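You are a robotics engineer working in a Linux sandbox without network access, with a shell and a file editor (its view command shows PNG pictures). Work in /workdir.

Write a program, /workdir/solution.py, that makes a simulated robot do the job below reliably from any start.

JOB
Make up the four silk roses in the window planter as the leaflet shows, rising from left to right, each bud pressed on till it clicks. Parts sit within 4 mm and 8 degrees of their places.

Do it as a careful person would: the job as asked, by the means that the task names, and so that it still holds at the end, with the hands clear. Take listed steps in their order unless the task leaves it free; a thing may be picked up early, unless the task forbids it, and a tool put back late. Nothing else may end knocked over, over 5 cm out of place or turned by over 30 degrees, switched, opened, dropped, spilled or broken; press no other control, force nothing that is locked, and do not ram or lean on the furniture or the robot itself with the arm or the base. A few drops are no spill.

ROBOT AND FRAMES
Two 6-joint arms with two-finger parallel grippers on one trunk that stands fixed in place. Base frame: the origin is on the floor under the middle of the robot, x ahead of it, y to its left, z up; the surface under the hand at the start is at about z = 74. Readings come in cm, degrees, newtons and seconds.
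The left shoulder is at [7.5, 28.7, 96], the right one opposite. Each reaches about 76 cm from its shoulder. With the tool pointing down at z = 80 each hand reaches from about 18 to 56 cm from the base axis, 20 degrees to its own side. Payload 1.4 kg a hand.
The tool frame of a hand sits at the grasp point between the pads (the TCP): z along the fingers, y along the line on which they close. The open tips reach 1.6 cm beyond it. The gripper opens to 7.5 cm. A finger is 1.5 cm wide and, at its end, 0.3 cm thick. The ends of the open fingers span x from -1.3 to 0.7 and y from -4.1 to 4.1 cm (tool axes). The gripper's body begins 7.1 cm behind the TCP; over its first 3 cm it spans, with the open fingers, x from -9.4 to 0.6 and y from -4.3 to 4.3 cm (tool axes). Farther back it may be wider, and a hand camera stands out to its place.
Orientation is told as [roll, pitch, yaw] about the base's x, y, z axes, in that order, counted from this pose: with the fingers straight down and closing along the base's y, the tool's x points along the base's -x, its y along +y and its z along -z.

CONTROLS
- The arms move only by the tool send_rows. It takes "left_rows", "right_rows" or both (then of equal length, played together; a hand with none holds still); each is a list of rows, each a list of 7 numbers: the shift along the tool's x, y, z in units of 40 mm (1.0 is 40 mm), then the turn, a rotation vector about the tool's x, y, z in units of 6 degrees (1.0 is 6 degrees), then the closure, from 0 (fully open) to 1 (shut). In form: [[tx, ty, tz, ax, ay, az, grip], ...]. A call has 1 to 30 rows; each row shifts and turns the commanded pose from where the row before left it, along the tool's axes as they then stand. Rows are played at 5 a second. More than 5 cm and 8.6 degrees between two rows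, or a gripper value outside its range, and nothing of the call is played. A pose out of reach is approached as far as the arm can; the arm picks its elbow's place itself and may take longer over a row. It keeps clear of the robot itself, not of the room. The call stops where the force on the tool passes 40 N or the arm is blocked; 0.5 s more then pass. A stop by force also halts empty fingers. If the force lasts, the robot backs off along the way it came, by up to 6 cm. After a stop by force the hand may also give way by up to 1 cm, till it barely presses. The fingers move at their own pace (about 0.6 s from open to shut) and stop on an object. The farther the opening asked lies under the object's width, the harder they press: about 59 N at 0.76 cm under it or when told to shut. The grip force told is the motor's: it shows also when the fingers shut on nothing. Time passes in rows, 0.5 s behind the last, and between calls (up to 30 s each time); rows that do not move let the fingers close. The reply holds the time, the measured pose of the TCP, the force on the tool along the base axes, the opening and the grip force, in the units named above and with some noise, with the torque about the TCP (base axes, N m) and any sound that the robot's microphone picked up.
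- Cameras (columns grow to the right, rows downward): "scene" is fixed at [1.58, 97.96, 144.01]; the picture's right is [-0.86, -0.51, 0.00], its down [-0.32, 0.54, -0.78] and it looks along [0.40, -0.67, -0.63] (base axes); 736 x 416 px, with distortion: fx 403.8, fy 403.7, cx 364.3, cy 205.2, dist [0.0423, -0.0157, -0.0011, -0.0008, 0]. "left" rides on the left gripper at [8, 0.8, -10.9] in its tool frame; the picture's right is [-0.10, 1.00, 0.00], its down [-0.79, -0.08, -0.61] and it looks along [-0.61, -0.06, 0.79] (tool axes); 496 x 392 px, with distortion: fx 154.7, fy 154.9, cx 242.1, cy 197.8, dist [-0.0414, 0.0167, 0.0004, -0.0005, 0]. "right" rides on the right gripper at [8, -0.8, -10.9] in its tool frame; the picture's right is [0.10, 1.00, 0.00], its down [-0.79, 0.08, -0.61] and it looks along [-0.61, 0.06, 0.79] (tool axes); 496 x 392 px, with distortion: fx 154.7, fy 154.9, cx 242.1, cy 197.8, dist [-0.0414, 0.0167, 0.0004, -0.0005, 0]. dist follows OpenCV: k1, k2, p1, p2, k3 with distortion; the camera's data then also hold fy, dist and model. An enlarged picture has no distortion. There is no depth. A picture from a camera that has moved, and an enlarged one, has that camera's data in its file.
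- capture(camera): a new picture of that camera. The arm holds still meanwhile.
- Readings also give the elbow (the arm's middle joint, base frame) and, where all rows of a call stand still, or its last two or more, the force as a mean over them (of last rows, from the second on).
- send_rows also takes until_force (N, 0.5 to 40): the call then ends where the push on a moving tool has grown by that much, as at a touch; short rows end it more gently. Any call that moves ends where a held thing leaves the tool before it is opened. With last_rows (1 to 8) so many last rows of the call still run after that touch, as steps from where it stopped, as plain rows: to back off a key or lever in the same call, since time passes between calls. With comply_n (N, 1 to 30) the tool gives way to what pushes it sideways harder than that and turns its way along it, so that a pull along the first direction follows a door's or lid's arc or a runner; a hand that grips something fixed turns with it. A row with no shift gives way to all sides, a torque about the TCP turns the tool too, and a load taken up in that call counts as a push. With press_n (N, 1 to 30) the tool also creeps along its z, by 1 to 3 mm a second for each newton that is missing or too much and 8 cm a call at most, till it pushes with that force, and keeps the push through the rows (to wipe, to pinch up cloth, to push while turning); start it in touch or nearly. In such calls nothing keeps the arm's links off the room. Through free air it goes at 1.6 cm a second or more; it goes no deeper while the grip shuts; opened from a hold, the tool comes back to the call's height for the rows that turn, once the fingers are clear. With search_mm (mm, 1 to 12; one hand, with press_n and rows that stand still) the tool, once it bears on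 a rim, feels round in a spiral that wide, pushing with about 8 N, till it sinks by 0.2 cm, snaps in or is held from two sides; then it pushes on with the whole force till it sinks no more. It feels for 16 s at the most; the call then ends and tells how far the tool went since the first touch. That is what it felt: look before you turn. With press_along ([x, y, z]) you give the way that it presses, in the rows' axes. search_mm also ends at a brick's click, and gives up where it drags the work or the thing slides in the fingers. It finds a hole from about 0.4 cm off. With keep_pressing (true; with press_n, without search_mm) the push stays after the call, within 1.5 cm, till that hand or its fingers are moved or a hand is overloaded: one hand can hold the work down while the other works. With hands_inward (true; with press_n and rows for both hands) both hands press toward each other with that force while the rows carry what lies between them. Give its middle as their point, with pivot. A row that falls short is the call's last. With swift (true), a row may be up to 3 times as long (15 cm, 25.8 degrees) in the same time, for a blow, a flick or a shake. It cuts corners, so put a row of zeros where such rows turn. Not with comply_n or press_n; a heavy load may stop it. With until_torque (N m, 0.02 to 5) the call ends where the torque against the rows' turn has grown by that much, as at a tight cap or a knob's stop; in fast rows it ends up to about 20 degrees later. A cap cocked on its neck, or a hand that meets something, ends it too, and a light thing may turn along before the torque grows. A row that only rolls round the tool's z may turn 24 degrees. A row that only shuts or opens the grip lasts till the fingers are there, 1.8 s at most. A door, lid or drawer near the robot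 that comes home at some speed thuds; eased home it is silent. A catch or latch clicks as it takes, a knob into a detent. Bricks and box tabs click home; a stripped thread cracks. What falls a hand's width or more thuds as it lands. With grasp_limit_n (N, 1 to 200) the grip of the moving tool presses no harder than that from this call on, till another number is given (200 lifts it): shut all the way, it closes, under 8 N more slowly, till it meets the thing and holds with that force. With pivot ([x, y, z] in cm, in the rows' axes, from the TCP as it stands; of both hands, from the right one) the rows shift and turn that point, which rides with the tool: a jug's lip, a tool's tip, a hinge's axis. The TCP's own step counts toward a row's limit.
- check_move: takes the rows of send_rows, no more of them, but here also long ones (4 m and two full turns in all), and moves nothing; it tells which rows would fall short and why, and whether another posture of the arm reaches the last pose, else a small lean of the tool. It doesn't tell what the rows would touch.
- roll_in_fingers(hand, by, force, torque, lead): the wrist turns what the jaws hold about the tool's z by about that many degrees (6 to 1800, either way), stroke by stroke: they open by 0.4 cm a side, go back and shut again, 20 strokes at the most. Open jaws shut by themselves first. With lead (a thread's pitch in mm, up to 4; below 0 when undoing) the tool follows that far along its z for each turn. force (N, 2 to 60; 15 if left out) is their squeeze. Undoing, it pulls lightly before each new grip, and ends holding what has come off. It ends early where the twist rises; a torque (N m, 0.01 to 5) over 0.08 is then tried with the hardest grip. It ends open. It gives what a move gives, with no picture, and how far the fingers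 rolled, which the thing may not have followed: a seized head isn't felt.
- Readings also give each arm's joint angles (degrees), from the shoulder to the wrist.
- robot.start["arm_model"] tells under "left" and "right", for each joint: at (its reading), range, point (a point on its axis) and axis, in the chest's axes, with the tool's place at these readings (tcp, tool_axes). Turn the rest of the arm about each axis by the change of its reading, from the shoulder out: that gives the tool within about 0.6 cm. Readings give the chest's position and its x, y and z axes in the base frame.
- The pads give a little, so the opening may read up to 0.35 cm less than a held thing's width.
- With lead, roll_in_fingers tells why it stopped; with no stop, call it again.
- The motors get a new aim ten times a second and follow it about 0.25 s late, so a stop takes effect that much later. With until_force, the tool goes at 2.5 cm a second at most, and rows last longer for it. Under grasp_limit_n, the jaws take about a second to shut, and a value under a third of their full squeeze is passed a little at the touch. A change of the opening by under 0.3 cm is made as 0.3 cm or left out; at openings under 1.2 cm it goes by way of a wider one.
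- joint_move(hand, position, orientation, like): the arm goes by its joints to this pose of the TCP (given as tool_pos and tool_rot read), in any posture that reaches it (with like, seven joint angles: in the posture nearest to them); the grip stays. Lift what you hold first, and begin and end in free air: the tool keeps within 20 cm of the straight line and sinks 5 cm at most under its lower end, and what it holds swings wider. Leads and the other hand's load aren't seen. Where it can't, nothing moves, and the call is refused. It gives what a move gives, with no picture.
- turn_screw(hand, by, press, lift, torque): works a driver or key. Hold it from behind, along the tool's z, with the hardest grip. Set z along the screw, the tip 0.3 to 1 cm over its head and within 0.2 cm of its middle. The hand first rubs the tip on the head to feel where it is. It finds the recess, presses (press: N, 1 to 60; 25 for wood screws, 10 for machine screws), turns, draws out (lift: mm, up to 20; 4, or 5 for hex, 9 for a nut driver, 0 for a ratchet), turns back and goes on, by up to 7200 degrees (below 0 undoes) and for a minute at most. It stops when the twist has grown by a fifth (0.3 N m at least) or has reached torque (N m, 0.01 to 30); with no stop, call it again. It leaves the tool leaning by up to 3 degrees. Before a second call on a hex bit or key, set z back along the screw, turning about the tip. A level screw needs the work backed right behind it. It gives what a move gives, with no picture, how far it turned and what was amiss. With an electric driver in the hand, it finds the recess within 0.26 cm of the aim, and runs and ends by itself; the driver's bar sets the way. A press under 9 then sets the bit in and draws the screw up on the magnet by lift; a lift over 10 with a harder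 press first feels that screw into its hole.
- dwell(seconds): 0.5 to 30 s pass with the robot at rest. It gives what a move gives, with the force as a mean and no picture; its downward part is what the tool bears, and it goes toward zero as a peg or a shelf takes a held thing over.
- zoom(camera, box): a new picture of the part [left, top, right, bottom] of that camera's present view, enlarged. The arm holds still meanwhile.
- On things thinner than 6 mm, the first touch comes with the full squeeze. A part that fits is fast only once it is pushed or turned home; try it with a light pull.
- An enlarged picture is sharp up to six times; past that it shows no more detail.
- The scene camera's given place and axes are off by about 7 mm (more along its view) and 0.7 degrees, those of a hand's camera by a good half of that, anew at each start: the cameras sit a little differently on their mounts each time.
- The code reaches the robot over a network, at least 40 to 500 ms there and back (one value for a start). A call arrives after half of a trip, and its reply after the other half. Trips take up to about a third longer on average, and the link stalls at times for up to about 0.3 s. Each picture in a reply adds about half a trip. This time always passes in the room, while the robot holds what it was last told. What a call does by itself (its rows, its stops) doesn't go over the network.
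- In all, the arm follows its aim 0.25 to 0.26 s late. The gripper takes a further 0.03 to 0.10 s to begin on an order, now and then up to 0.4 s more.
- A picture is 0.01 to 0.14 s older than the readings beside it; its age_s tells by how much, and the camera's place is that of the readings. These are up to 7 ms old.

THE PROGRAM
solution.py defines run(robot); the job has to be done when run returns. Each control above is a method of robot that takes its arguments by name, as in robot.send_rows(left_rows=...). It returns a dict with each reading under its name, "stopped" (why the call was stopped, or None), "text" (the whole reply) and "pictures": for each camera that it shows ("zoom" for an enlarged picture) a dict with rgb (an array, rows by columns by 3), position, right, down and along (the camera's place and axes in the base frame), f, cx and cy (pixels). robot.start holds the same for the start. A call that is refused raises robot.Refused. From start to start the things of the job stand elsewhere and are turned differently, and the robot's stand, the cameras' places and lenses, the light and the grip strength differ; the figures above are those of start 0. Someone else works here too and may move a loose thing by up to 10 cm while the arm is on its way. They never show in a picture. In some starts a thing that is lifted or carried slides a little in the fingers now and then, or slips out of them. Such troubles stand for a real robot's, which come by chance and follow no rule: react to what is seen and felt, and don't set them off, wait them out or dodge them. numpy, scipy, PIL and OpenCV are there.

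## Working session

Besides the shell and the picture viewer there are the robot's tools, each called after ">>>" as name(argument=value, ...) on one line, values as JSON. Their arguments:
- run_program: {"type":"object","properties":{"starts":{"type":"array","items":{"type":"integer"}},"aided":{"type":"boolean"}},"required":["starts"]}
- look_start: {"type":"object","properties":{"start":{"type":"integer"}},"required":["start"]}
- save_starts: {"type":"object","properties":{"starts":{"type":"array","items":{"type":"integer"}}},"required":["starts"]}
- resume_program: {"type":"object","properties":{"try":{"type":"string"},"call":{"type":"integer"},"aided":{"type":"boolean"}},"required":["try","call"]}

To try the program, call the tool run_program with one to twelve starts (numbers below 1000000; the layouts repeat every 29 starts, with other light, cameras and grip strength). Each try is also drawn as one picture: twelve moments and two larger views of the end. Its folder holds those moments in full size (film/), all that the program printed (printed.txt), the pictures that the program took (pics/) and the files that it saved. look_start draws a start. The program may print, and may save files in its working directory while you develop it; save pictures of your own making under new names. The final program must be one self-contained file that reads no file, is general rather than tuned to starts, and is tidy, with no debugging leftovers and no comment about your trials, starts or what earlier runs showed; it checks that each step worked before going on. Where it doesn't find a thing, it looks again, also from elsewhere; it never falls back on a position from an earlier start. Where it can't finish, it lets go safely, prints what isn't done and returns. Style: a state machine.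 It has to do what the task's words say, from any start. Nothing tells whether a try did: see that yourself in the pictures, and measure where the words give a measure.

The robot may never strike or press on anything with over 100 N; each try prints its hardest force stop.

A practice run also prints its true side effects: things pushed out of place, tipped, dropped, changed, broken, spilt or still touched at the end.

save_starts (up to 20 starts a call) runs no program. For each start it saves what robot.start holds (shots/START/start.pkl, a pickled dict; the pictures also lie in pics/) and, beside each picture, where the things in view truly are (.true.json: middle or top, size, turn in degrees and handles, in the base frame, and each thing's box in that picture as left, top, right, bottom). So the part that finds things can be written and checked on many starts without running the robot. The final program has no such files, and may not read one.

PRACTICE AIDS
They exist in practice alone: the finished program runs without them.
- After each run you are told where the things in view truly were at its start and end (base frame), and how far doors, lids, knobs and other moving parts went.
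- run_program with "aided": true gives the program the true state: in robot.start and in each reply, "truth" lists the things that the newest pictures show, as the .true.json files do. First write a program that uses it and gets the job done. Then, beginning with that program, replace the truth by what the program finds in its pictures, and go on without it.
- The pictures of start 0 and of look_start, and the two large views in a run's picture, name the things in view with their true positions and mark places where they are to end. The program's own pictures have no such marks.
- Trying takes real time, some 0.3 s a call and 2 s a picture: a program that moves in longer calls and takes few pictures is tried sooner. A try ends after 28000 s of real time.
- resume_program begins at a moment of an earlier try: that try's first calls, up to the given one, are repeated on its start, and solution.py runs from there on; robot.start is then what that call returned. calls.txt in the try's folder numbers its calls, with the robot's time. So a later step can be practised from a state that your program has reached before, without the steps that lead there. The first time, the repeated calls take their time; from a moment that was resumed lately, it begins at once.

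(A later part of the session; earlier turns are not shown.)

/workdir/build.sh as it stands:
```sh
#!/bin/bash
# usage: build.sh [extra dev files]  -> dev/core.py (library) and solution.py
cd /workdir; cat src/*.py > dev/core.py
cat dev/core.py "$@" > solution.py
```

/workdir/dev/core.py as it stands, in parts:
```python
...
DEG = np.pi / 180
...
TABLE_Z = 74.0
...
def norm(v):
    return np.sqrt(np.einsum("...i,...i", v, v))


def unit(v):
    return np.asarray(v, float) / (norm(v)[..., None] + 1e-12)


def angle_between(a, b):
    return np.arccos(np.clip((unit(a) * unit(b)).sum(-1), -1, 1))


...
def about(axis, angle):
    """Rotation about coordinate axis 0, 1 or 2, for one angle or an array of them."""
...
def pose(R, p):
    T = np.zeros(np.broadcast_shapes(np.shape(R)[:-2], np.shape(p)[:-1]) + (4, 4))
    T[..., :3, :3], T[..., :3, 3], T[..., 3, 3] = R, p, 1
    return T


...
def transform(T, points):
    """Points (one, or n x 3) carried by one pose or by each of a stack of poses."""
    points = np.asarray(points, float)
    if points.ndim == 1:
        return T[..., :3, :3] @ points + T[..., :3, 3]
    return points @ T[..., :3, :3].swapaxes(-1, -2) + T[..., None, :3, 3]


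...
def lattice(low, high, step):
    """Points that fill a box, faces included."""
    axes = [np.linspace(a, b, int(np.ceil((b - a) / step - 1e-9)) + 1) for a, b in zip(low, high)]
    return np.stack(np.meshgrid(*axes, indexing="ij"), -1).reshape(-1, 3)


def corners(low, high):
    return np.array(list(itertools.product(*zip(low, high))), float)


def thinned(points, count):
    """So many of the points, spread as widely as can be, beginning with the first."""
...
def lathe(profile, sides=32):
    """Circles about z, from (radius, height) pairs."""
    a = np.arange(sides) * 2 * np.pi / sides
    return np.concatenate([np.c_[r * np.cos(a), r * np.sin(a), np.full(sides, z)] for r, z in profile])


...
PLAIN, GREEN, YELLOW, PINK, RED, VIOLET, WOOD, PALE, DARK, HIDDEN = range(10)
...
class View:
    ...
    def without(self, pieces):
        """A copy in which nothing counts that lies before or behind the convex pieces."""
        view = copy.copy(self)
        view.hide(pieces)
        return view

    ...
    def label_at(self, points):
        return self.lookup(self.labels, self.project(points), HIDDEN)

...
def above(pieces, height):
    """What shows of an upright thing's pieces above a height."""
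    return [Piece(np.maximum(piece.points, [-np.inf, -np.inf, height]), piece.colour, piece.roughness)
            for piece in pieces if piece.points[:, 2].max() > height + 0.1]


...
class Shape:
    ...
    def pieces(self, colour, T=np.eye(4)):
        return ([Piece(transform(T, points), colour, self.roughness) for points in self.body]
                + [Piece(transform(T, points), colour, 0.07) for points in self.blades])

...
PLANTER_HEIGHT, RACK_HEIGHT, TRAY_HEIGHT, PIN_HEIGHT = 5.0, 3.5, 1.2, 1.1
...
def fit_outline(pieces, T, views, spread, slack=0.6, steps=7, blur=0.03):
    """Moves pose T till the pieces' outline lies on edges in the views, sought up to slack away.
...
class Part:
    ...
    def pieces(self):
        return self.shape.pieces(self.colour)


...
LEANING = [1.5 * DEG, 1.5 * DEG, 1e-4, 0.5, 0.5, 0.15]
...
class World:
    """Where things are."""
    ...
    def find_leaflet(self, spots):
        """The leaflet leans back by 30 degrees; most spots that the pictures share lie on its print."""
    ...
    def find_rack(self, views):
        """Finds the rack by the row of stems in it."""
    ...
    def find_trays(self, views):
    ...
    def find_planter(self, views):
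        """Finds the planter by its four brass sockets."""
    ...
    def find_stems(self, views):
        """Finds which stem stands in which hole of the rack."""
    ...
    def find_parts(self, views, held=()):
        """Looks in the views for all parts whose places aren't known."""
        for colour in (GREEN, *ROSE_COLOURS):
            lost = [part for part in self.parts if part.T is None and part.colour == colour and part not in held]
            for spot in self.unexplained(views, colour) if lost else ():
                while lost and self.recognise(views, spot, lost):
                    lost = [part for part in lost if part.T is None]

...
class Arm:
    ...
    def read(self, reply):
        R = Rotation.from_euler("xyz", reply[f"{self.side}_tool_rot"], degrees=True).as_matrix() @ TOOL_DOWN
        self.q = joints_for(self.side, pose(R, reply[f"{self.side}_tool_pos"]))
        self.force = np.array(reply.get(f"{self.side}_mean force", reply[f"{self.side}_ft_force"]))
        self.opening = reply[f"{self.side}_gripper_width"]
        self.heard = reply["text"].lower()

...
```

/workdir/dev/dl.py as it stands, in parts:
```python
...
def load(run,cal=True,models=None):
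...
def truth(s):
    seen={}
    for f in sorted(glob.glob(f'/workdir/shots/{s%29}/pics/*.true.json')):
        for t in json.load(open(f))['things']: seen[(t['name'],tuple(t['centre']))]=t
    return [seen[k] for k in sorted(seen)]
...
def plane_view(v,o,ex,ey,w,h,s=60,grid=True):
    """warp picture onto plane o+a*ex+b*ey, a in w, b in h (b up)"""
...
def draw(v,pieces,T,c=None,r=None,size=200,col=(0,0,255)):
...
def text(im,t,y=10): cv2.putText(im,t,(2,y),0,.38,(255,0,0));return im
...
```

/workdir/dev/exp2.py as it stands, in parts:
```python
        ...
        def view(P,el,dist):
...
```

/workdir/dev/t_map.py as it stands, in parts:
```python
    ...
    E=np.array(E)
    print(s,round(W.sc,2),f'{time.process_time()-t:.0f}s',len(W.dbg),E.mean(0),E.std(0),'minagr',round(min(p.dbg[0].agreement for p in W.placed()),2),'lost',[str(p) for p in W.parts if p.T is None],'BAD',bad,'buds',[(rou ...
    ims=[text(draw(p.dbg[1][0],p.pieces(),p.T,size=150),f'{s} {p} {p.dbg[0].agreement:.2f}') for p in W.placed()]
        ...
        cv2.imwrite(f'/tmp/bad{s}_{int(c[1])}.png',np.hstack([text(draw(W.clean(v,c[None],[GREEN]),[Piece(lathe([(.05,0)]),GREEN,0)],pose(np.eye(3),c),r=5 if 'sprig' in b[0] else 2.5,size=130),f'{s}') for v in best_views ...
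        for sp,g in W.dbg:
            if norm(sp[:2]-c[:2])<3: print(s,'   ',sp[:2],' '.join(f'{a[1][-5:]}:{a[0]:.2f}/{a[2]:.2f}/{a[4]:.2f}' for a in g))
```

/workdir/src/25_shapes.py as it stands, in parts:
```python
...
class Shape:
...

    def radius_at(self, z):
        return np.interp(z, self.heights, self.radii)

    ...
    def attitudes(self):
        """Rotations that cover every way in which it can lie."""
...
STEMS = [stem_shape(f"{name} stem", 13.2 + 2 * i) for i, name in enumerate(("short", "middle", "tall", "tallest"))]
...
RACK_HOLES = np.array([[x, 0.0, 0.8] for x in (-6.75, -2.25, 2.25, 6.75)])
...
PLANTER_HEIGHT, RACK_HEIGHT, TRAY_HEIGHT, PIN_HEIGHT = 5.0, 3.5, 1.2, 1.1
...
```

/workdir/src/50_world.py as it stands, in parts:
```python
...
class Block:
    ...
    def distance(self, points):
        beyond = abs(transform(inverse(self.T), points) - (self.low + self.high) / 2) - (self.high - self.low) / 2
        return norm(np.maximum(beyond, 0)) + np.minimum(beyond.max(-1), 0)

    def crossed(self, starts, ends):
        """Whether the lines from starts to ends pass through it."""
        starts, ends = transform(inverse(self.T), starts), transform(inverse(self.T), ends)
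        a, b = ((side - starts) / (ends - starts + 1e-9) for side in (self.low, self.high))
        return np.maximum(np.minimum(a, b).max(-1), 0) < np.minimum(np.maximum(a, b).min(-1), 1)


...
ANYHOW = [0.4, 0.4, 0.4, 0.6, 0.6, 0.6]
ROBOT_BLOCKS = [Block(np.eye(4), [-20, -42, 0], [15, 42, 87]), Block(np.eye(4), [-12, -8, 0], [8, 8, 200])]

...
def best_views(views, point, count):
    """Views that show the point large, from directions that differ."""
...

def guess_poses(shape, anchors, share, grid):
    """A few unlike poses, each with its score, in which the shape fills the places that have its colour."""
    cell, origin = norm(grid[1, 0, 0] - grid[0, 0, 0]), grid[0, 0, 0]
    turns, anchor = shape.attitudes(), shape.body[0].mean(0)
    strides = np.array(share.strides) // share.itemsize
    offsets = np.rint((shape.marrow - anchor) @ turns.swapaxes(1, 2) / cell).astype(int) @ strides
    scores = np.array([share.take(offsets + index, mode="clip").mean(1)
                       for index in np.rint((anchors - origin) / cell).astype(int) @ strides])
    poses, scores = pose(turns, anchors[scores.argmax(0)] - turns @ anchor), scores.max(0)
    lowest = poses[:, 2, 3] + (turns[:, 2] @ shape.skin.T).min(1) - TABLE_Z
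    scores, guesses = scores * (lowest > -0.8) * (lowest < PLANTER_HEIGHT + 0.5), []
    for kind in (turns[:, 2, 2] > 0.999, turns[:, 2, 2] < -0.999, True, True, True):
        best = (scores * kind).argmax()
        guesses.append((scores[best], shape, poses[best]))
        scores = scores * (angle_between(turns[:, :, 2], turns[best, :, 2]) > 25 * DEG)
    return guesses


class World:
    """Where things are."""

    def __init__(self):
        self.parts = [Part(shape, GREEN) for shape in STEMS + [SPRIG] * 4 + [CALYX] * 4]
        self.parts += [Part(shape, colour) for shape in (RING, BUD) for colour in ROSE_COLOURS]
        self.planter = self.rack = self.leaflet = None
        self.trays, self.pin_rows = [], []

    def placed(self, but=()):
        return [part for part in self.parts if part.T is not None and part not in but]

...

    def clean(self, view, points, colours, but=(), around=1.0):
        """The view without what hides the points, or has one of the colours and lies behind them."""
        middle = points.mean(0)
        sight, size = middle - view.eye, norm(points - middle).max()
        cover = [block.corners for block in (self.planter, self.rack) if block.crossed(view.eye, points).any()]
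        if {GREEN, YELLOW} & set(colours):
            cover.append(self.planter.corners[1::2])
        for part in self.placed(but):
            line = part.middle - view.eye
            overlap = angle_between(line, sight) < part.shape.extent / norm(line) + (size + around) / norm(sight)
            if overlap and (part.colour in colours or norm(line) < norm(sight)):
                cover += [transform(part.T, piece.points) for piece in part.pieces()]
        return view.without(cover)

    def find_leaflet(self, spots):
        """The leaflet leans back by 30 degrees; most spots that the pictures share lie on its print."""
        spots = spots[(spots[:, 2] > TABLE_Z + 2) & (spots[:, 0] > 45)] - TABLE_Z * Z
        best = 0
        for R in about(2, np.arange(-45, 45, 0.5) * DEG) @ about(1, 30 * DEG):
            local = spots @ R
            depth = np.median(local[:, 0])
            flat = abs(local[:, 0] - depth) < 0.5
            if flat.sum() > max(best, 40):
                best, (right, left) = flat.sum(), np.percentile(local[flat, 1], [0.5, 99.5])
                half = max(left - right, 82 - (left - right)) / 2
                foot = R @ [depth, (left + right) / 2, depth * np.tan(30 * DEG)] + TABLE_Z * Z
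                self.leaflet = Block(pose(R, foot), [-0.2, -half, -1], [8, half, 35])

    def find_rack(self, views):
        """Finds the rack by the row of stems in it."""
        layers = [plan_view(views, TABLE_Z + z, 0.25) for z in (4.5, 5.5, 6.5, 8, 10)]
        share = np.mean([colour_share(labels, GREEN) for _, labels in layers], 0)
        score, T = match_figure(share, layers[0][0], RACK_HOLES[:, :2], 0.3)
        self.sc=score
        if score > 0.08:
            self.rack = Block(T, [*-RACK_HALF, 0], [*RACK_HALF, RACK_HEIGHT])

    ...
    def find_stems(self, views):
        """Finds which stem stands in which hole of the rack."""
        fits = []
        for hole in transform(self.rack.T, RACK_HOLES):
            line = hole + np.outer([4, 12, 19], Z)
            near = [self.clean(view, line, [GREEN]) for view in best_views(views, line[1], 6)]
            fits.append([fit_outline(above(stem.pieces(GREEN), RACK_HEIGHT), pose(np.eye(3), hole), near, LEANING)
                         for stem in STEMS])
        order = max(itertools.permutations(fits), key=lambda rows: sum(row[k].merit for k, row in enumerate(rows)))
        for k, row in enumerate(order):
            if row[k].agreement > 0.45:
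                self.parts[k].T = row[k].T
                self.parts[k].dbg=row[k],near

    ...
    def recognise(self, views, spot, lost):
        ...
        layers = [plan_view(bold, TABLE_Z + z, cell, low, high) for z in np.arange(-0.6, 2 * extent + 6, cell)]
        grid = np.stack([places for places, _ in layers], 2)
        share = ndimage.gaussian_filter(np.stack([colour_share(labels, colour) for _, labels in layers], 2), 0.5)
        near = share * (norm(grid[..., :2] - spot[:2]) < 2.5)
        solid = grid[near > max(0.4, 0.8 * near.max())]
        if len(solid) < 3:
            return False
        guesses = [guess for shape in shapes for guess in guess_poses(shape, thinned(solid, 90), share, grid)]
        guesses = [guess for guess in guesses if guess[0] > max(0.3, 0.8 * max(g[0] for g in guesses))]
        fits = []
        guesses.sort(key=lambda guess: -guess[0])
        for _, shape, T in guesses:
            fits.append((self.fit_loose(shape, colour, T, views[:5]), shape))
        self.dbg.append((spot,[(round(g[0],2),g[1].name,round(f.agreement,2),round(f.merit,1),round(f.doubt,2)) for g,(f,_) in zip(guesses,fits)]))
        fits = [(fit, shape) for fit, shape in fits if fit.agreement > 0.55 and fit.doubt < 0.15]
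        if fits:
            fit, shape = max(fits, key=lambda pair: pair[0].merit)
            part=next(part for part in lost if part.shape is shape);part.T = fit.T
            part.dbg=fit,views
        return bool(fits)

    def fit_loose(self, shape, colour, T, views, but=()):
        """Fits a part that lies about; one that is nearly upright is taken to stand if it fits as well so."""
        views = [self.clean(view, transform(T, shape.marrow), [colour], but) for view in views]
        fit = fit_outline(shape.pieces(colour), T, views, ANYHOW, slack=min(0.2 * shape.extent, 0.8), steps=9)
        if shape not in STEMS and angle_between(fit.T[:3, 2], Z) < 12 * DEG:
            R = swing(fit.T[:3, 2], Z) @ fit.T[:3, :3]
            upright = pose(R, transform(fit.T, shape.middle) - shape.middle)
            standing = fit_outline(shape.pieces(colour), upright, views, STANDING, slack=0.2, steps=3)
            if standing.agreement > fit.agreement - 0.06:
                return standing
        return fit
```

View /workdir/pics/m.png

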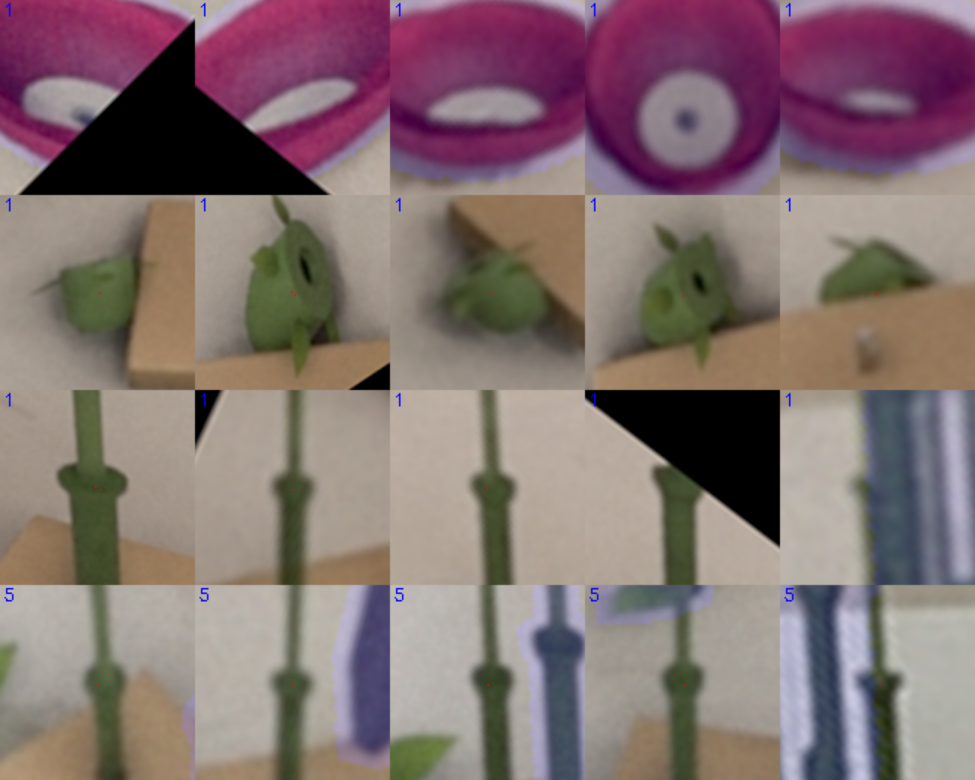

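```bash
cd /workdir/dev; cat > /tmp/a.py <<'E'
import sys;sys.path.insert(0,'/workdir/dev')
from dl import *
out=[]
for s in range(12):
    run=f'009_start{s}';models,V=load(run,2);P=np.load(f'cal/L{run}.npy')
    W=World();W.find_leaflet(P);T=W.leaflet.T
    c=transform(T,[0,-5,9])
    best=max(V,key=lambda v:(v.label_at(transform(T,lattice([0,-20,2],[0,10,14],2)))!=HIDDEN).mean()/norm(v.eye-c)**.3)
    out.append(text(plane_view(best,T[:3,3],-T[:3,1],T[:3,2],(-21,21),(0,16),s=11,grid=False),str(s)))
cv2.imwrite('/workdir/pics/m.png',np.vstack([np.hstack(out[i:i+3]) for i in range(0,12,3)]))
E
python /tmp/a.py
```

```text
(no output)
```

View /workdir/pics/m.png

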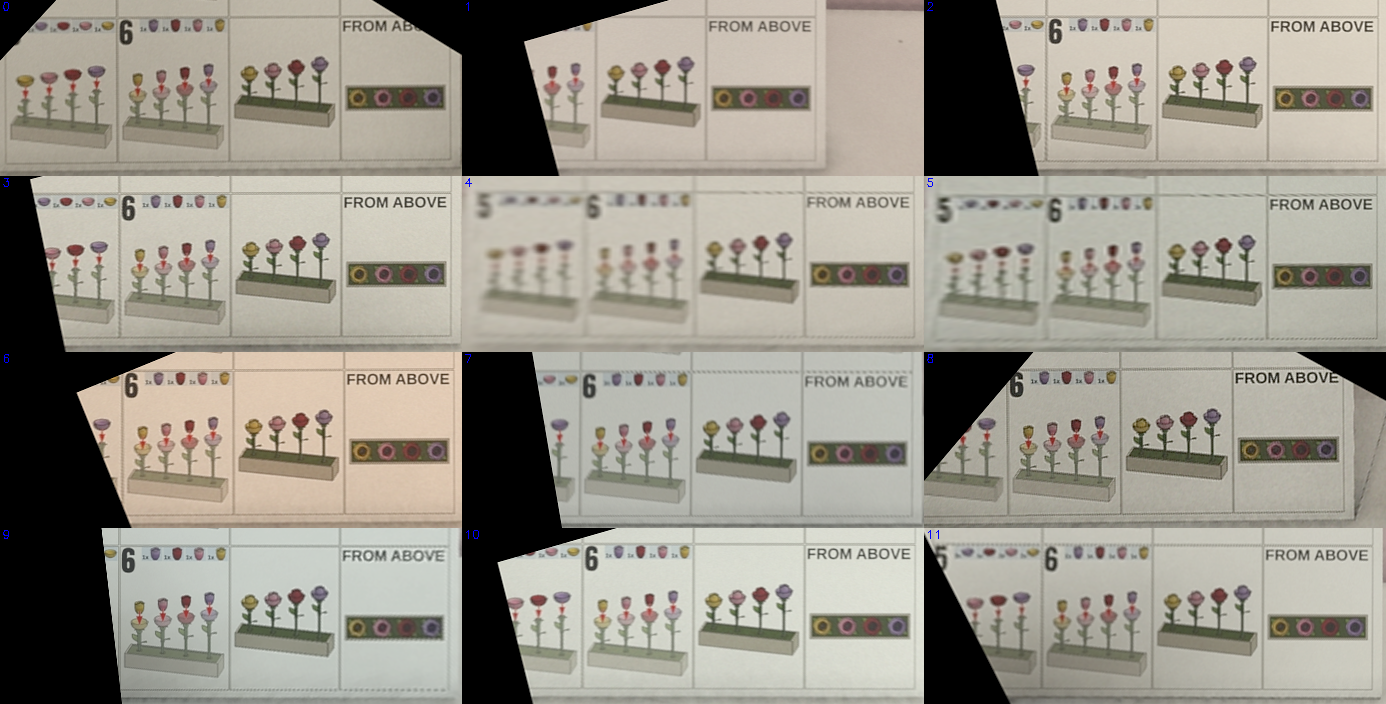

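```bash
cd /workdir; python - <<'E'
import re
p='src/50_world.py';s=open(p).read()
a=s.index('def guess_poses');b=s.index('class World')
s=s[:a]+'''def guess_poses(shape, anchors, share, grid):
    """A few unlike poses, each with its score, in which the shape just fills the places that have its colour."""
    cell, origin = norm(grid[1, 0, 0] - grid[0, 0, 0]), grid[0, 0, 0]
    turns, anchor = shape.attitudes(), shape.body[0].mean(0)
    strides = np.array(share.strides) // share.itemsize
    inside, outside = (np.rint((points - anchor) @ turns.swapaxes(1, 2) / cell).astype(int) @ strides
                       for points in (shape.marrow, shape.halo))
    scores = np.array([share.take(inside + index, mode="clip").mean(1)
                       - share.take(outside + index, mode="clip").mean(1) / 2
                       for index in np.rint((anchors - origin) / cell).astype(int) @ strides])
    lowest = anchors[:, 2:] + (turns[:, 2] @ (shape.skin - anchor).T).min(1) - TABLE_Z
    scores *= (lowest > -0.6) & (lowest < PLANTER_HEIGHT + 0.5)
    poses, scores, guesses = pose(turns, anchors[scores.argmax(0)] - turns @ anchor), scores.max(0), []
    for kind in (turns[:, 2, 2] > 0.999, turns[:, 2, 2] < -0.999, True, True, True):
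        best = (scores * kind).argmax()
        guesses.append((scores[best], shape, poses[best]))
        scores = scores * (angle_between(turns[:, :, 2], turns[best, :, 2]) > 35 * DEG)
    return guesses


'''+s[b:]
s=s.replace('''                best, (right, left) = flat.sum(), np.percentile(local[flat, 1], [0.5, 99.5])
''','''                best, across = flat.sum(), local[flat, 1]
                across = max((across[abs(across - y) < 21] for y in np.median(across) + np.arange(-15, 16)), key=len)
                right, left = np.percentile(across, [0.5, 99.5])
''')
s=s.replace('''        self.trays, self.pin_rows = [], []
''','''        self.trays = []
''')
s=s.replace('''    def clean(self, view''','''    def clearance(self, points, but=(), far=8.0):
        """How far the points are from the table and all that is on it, up to far."""
        flat = points.reshape(-1, 3)
        gaps = np.minimum(flat[:, 2] - TABLE_Z, far)
        for block in (self.planter, self.rack, self.leaflet, *self.trays, *ROBOT_BLOCKS):
            near = ((flat > block.corners.min(0) - far) & (flat < block.corners.max(0) + far)).all(1)
            gaps[near] = np.minimum(gaps[near], block.distance(flat[near]))
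        skins = [transform(part.T, part.shape.skin) for part in self.placed(but)]
        if skins:
            gaps = np.minimum(gaps, cKDTree(np.concatenate(skins)).query(flat, eps=0.03, distance_upper_bound=far)[0])
        return gaps.reshape(points.shape[:-1])

    def clean(self, view''')
s=s.replace('''        for hole in transform(self.rack.T, RACK_HOLES):
            line = hole + np.outer([4, 12, 19], Z)
            near = [self.clean(view, line, [GREEN]) for view in best_views(views, line[1], 6)]
''','''        holes = transform(self.rack.T, RACK_HOLES)
        for k, hole in enumerate(holes):
            line = hole + np.outer([4, 12, 19], Z)
            others = [lathe([(0.6, 0), (0.7, STEMS[-1].height)]) + other for other in np.delete(holes, k, 0)]
            near = [self.clean(view, line, [GREEN]).without(others) for view in best_views(views, line[1], 6)]
''')
s=s.replace('''        guesses = [guess for guess in guesses if guess[0] > max(0.3, 0.8 * max(g[0] for g in guesses))]''','''        guesses = [guess for guess in guesses if guess[0] > max(0.25, 0.8 * max(g[0] for g in guesses))]''')
s=s.replace('''        self.dbg.append(''','''        if fits:
            fit, shape = max(fits, key=lambda pair: pair[0].merit)
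            flipped = fit.T @ pose(about(1, np.pi), 2 * shape.middle)
            fits.append((self.fit_loose(shape, colour, flipped, views[:5]), shape))
        self.dbg.append(''')
s=s.replace('''        fits = [(fit, shape) for fit, shape in fits if fit.agreement > 0.55 and fit.doubt < 0.15]''','''        fits = [(fit, shape) for fit, shape in fits if fit.agreement > 0.55 and fit.doubt < 0.15
                and abs(self.clearance(transform(fit.T, shape.skin)).min()) < 0.7]''')
open(p,'w').write(s)
p='src/25_shapes.py';s=open(p).read()
s=s.replace('''
    def radius_at''','''        around = self.core + 0.7 * unit(self.core - np.clip(self.core, 0.8 * Z, (self.height - 0.8) * Z))
        self.halo = thinned(around[cKDTree(self.skin).query(around)[0] > 0.5], 24)

    def radius_at''')
open(p,'w').write(s)
E
./build.sh; cd dev;  rm -f /tmp/bad*.png; export OMP_NUM_THREADS=1; (python t_map.py {0..5} & python t_map.py {6..11}; wait) | sort -n -s; ls /tmp/bad*
```

```text
0 0.27 10s 16 [ 0.11 -0.03 -0.06] [0.18 0.14 0.08] minagr 0.53 lost [] BAD [] buds [(147, 76.3), (0, 75.8), (0, 75.8), (0, 75.9)]
1 0.28 11s 17 [-0.35  0.01 -0.04] [0.11 0.11 0.13] minagr 0.52 lost ['calyx'] BAD [('rose calyx', [34.6, 46.4, 74.8], 53, (array([36.53, 13.34, 74.89]), 0))] buds [(0, 75.9), (78, 75.4), (90, 75.6), (0, 75.8)]
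1     [34.3  46.45] calyx:0.49/0.53/0.04 calyx:0.45/0.38/0.05 calyx:0.44/0.35/0.04
2 0.38 11s 18 [-0.35  0.09 -0.05] [0.1  0.1  0.09] minagr 0.64 lost [] BAD [] buds [(0, 77.1), (0, 77.1), (0, 75.9), (0, 75.7)]
3 0.46 10s 16 [-0.28  0.11 -0.09] [0.14 0.06 0.12] minagr 0.64 lost [] BAD [] buds [(0, 77.1), (0, 77.0), (0, 75.9), (0, 75.7)]
4 0.47 12s 16 [-0.28  0.02 -0.06] [0.08 0.06 0.13] minagr 0.7 lost [] BAD [] buds [(0, 77.1), (0, 75.9), (0, 75.9), (0, 75.9)]
5 0.33 12s 17 [-0.15 -0.03 -0.14] [0.12 0.06 0.09] minagr 0.66 lost ['middle stem'] BAD [('middle rose stem', [48.2, 53.7, 82.4], 0, None)] buds [(0, 75.9), (0, 75.9), (0, 75.9), (0, 77.1)]
5     [48.3 53.8]  stem:0.46/0.45/0.16
6 0.38 10s 16 [ 0.02  0.09 -0.12] [0.14 0.06 0.09] minagr 0.71 lost [] BAD [] buds [(0, 75.9), (0, 75.9), (88, 75.6), (0, 77.1)]
7 0.4 10s 16 [-0.38  0.11 -0.13] [0.09 0.12 0.15] minagr 0.73 lost [] BAD [] buds [(0, 77.1), (0, 76.0), (0, 76.0), (88, 75.6)]
8 0.42 10s 17 [-0.29  0.13 -0.09] [0.08 0.1  0.1 ] minagr 0.59 lost [] BAD [] buds [(0, 75.9), (83, 75.5), (124, 75.7), (0, 75.8)]
9 0.49 10s 16 [-0.58 -0.12 -0.05] [0.08 0.13 0.09] minagr 0.73 lost [] BAD [] buds [(0, 75.8), (0, 75.7), (88, 75.6), (86, 75.4)]
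10 0.32 11s 16 [-0.27 -0.04  0.02] [0.16 0.09 0.06] minagr 0.66 lost [] BAD [] buds [(0, 77.1), (92, 75.4), (0, 75.9), (0, 77.1)]
11 0.42 11s 16 [0.01 0.07 0.01] [0.11 0.08 0.09] minagr 0.63 lost [] BAD [] buds [(0, 75.8), (0, 75.8), (89, 75.6), (0, 75.8)]
/tmp/bad1_46.png
/tmp/bad5_53.png
```

```bash
cd /workdir/dev; cat > /tmp/a.py <<'E'
import sys;sys.path.insert(0,'/workdir/dev')
from dl import *
run='009_start5';models,V=load(run,2);P=np.load(f'cal/L{run}.npy')
W=World();W.dbg=[];W.find_leaflet(P);W.find_rack(V);W.find_trays(V);W.find_planter(V)
print(transform(W.rack.T,RACK_HOLES),[(t['name'],t['centre']) for t in truth(5) if 'stem' in t['name']])
run='009_start8';models,V=load(run,2);P=np.load(f'cal/L{run}.npy')
W=World();W.dbg=[];W.find_leaflet(P);W.find_rack(V);W.find_trays(V);W.find_planter(V);W.find_stems(V);W.find_parts(V)
p=W.parts[18]
cv2.imwrite('/workdir/pics/m.png',np.hstack([draw(v,p.pieces(),p.T,size=220,r=4) for v in p.dbg[1][:5]]))
E
python /tmp/a.py
```

```text
[[48.38 53.55 74.8 ]
 [47.29 49.18 74.8 ]
 [46.21 44.82 74.8 ]
 [45.12 40.45 74.8 ]] [('middle rose stem', [48.2, 53.7, 82.4]), ('short rose stem', [46.2, 45.0, 81.4]), ('tall rose stem', [45.3, 40.6, 83.4]), ('tallest rose stem', [47.2, 49.3, 84.4])]
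```

View /workdir/pics/m.png

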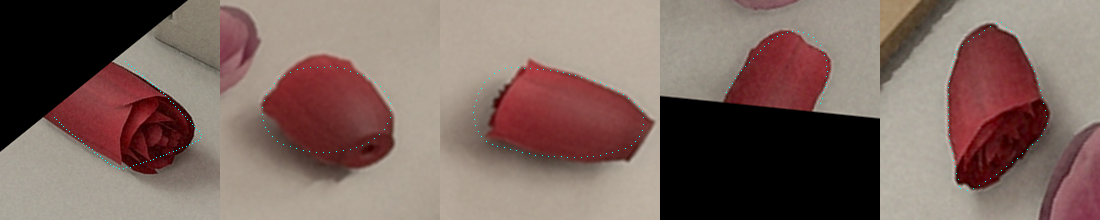

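```bash
cd /workdir; python - <<'E'
p='src/50_world.py';s=open(p).read()
a=s.index('        guesses = [guess for guess in guesses if guess[0] > max');b=s.index('    def fit_loose')
s=s[:a]+'''        enough = max(0.25, 0.8 * max(score for score, _, _ in guesses))
        fits = [(self.fit_loose(shape, colour, T, views[:5]), shape) for score, shape, T in guesses if score > enough]
        for turn in RESTARTS if fits else ():
            fit, shape = max(fits, key=lambda pair: pair[0].merit)
            turned = fit.T @ pose(turn, shape.middle - turn @ shape.middle)
            fits.append((self.fit_loose(shape, colour, turned, views[:5]), shape))
            if fit.agreement > 0.8:
                break
        fits = [(fit, shape) for fit, shape in fits if fit.agreement > 0.6 and fit.doubt < 0.15
                and abs(self.clearance(transform(fit.T, shape.skin)).min()) < 0.7]
        if fits:
            fit, shape = max(fits, key=lambda pair: pair[0].merit)
            part = next(part for part in lost if part.shape is shape)
            part.T = fit.T
            part.dbg = fit, views  #DEV
        return bool(fits)

'''+s[b:]
s=s.replace('''ROBOT_BLOCKS =''','''RESTARTS = [about(1, np.pi), *(about(axis, angle * DEG) for angle in (30, -30) for axis in range(3)), about(1, np.pi)]
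ROBOT_BLOCKS =''')
s=s.replace("        self.sc=score\n","")
s=s.replace("self.parts[k].dbg=row[k],near","self.parts[k].dbg=row[k],near  #DEV")
s=s.replace("        order = max(itertools.perm","        self.dbg=fits  #DEV\n        order = max(itertools.perm")
s=s.replace('''        cover = [block.corners for block in (self.planter, self.rack) if block.crossed(view.eye, points).any()]''','''        cover = [block.corners for block in (self.planter, self.rack, *self.trays)
                 if block.crossed(view.eye, points + 0.3 * Z).any()]''')
open(p,'w').write(s)
p='dev/t_map.py';s=open(p).read()
s=s.replace("round(W.sc,2),","").replace("len(W.dbg),","")
s=s[:s.index("        for sp,g in W.dbg")]+"    if any('stem' in b[0] for b in bad): print(s,[[(round(f.agreement,2),round(f.sought.sum())) for f in r] for r in W.dbg])\n"
open(p,'w').write(s)
E
./build.sh; cd dev;  rm -f /tmp/bad*.png; export OMP_NUM_THREADS=1; (python t_map.py {0..5} & python t_map.py {6..11}; wait) | sort -n -s | sed 's/np.float64//g'; ls /tmp/bad*
```

```text
0 13s [ 0.11 -0.03 -0.07] [0.18 0.14 0.08] minagr 0.53 lost [] BAD [] buds [(147, 76.3), (0, 75.8), (0, 75.8), (0, 75.9)]
1 11s [-0.36  0.01 -0.03] [0.12 0.11 0.13] minagr 0.52 lost [] BAD [] buds [(0, 75.9), (87, 75.4), (90, 75.6), (0, 75.8)]
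2 15s [-0.35  0.09 -0.05] [0.1  0.1  0.09] minagr 0.65 lost [] BAD [] buds [(0, 77.1), (0, 77.1), (0, 75.9), (0, 75.7)]
3 15s [-0.28  0.11 -0.09] [0.13 0.06 0.12] minagr 0.65 lost [] BAD [] buds [(0, 77.1), (0, 77.0), (0, 75.9), (0, 75.7)]
4 13s [-0.28  0.02 -0.06] [0.08 0.06 0.13] minagr 0.7 lost [] BAD [] buds [(0, 77.1), (0, 75.9), (0, 75.9), (0, 75.9)]
5 15s [-0.15 -0.03 -0.14] [0.12 0.06 0.09] minagr 0.66 lost ['middle stem'] BAD [('middle rose stem', [48.2, 53.7, 82.4], 0, None)] buds [(0, 75.9), (0, 75.9), (0, 75.9), (0, 77.1)]
5 [[((0.35), 47), ((0.43), 59), ((0.3), 74), ((0.25), 90)], [((0.54), 59), ((0.65), 70), ((0.75), 81), ((0.86), 89)], [((0.81), 44), ((0.5), 54), ((0.33), 65), ((0.26), 77)], [((0.5), 64), ((0.61), 76), ((0.79), 85), ((0.51), 98)]]
6 12s [ 0.02  0.09 -0.12] [0.14 0.06 0.09] minagr 0.71 lost [] BAD [] buds [(0, 75.9), (0, 75.9), (88, 75.6), (0, 77.1)]
7 11s [-0.38  0.11 -0.13] [0.09 0.12 0.15] minagr 0.73 lost [] BAD [] buds [(0, 77.1), (0, 76.0), (0, 76.0), (88, 75.6)]
8 13s [-0.29  0.13 -0.09] [0.08 0.1  0.1 ] minagr 0.66 lost [] BAD [] buds [(0, 75.9), (83, 75.5), (91, 75.5), (0, 75.8)]
9 14s [-0.58 -0.12 -0.05] [0.08 0.13 0.09] minagr 0.73 lost [] BAD [] buds [(0, 75.8), (0, 75.7), (88, 75.6), (86, 75.4)]
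10 14s [-0.27 -0.04  0.02] [0.16 0.09 0.06] minagr 0.66 lost [] BAD [] buds [(0, 77.1), (92, 75.4), (0, 75.9), (0, 77.1)]
11 14s [0.02 0.07 0.01] [0.11 0.08 0.09] minagr 0.63 lost [] BAD [] buds [(0, 75.8), (0, 75.8), (89, 75.6), (0, 75.8)]
/tmp/bad5_53.png
```

```bash
cd /workdir/dev; cat > /tmp/a.py <<'E'
import sys;sys.path.insert(0,'/workdir/dev')
from dl import *
run='009_start5';models,V=load(run,2);P=np.load(f'cal/L{run}.npy')
W=World();W.dbg=[];W.find_leaflet(P);W.find_rack(V);W.find_trays(V);W.find_planter(V)
holes=transform(W.rack.T,RACK_HOLES);hole=holes[0];k=0
line = hole + np.outer([4, 12, 19], Z)
others = [lathe([(0.6, 0), (0.7, STEMS[-1].height)]) + other for other in np.delete(holes, k, 0)]
near = [W.clean(view, line, [GREEN]).without(others) for view in best_views(V, line[1], 6)]
pc=above(STEMS[1].pieces(GREEN), RACK_HEIGHT)
f=fit_outline(pc, pose(np.eye(3), hole), near, LEANING);print(f)
ims=[draw(v,pc,f.T,size=330) for v in near]
for v in near:
    v.rgb=v.rgb.copy();v.rgb[v.labels==GREEN]=(0,255,0)
im2=[draw(v,pc,f.T,size=330) for v in near]
cv2.imwrite('/workdir/pics/m.png',np.vstack([np.hstack([i[:,80:250] for i in ims]),np.hstack([i[:,80:250] for i in im2])]))
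E
python /tmp/a.py
```

```text
Fit(T=array([[ 1.  , -0.  ,  0.01, 48.25],
       [-0.  ,  1.  ,  0.02, 53.55],
       [-0.01, -0.02,  1.  , 74.5 ],
       [ 0.  ,  0.  ,  0.  ,  1.  ]]), found=array([ 3.93,  1.69, 11.07,  0.  ,  9.01,  0.  ]), sought=array([ 4.52,  6.51, 19.65, 12.22, 16.07,  0.  ]), doubt=np.float64(0.05373984579960213))
```

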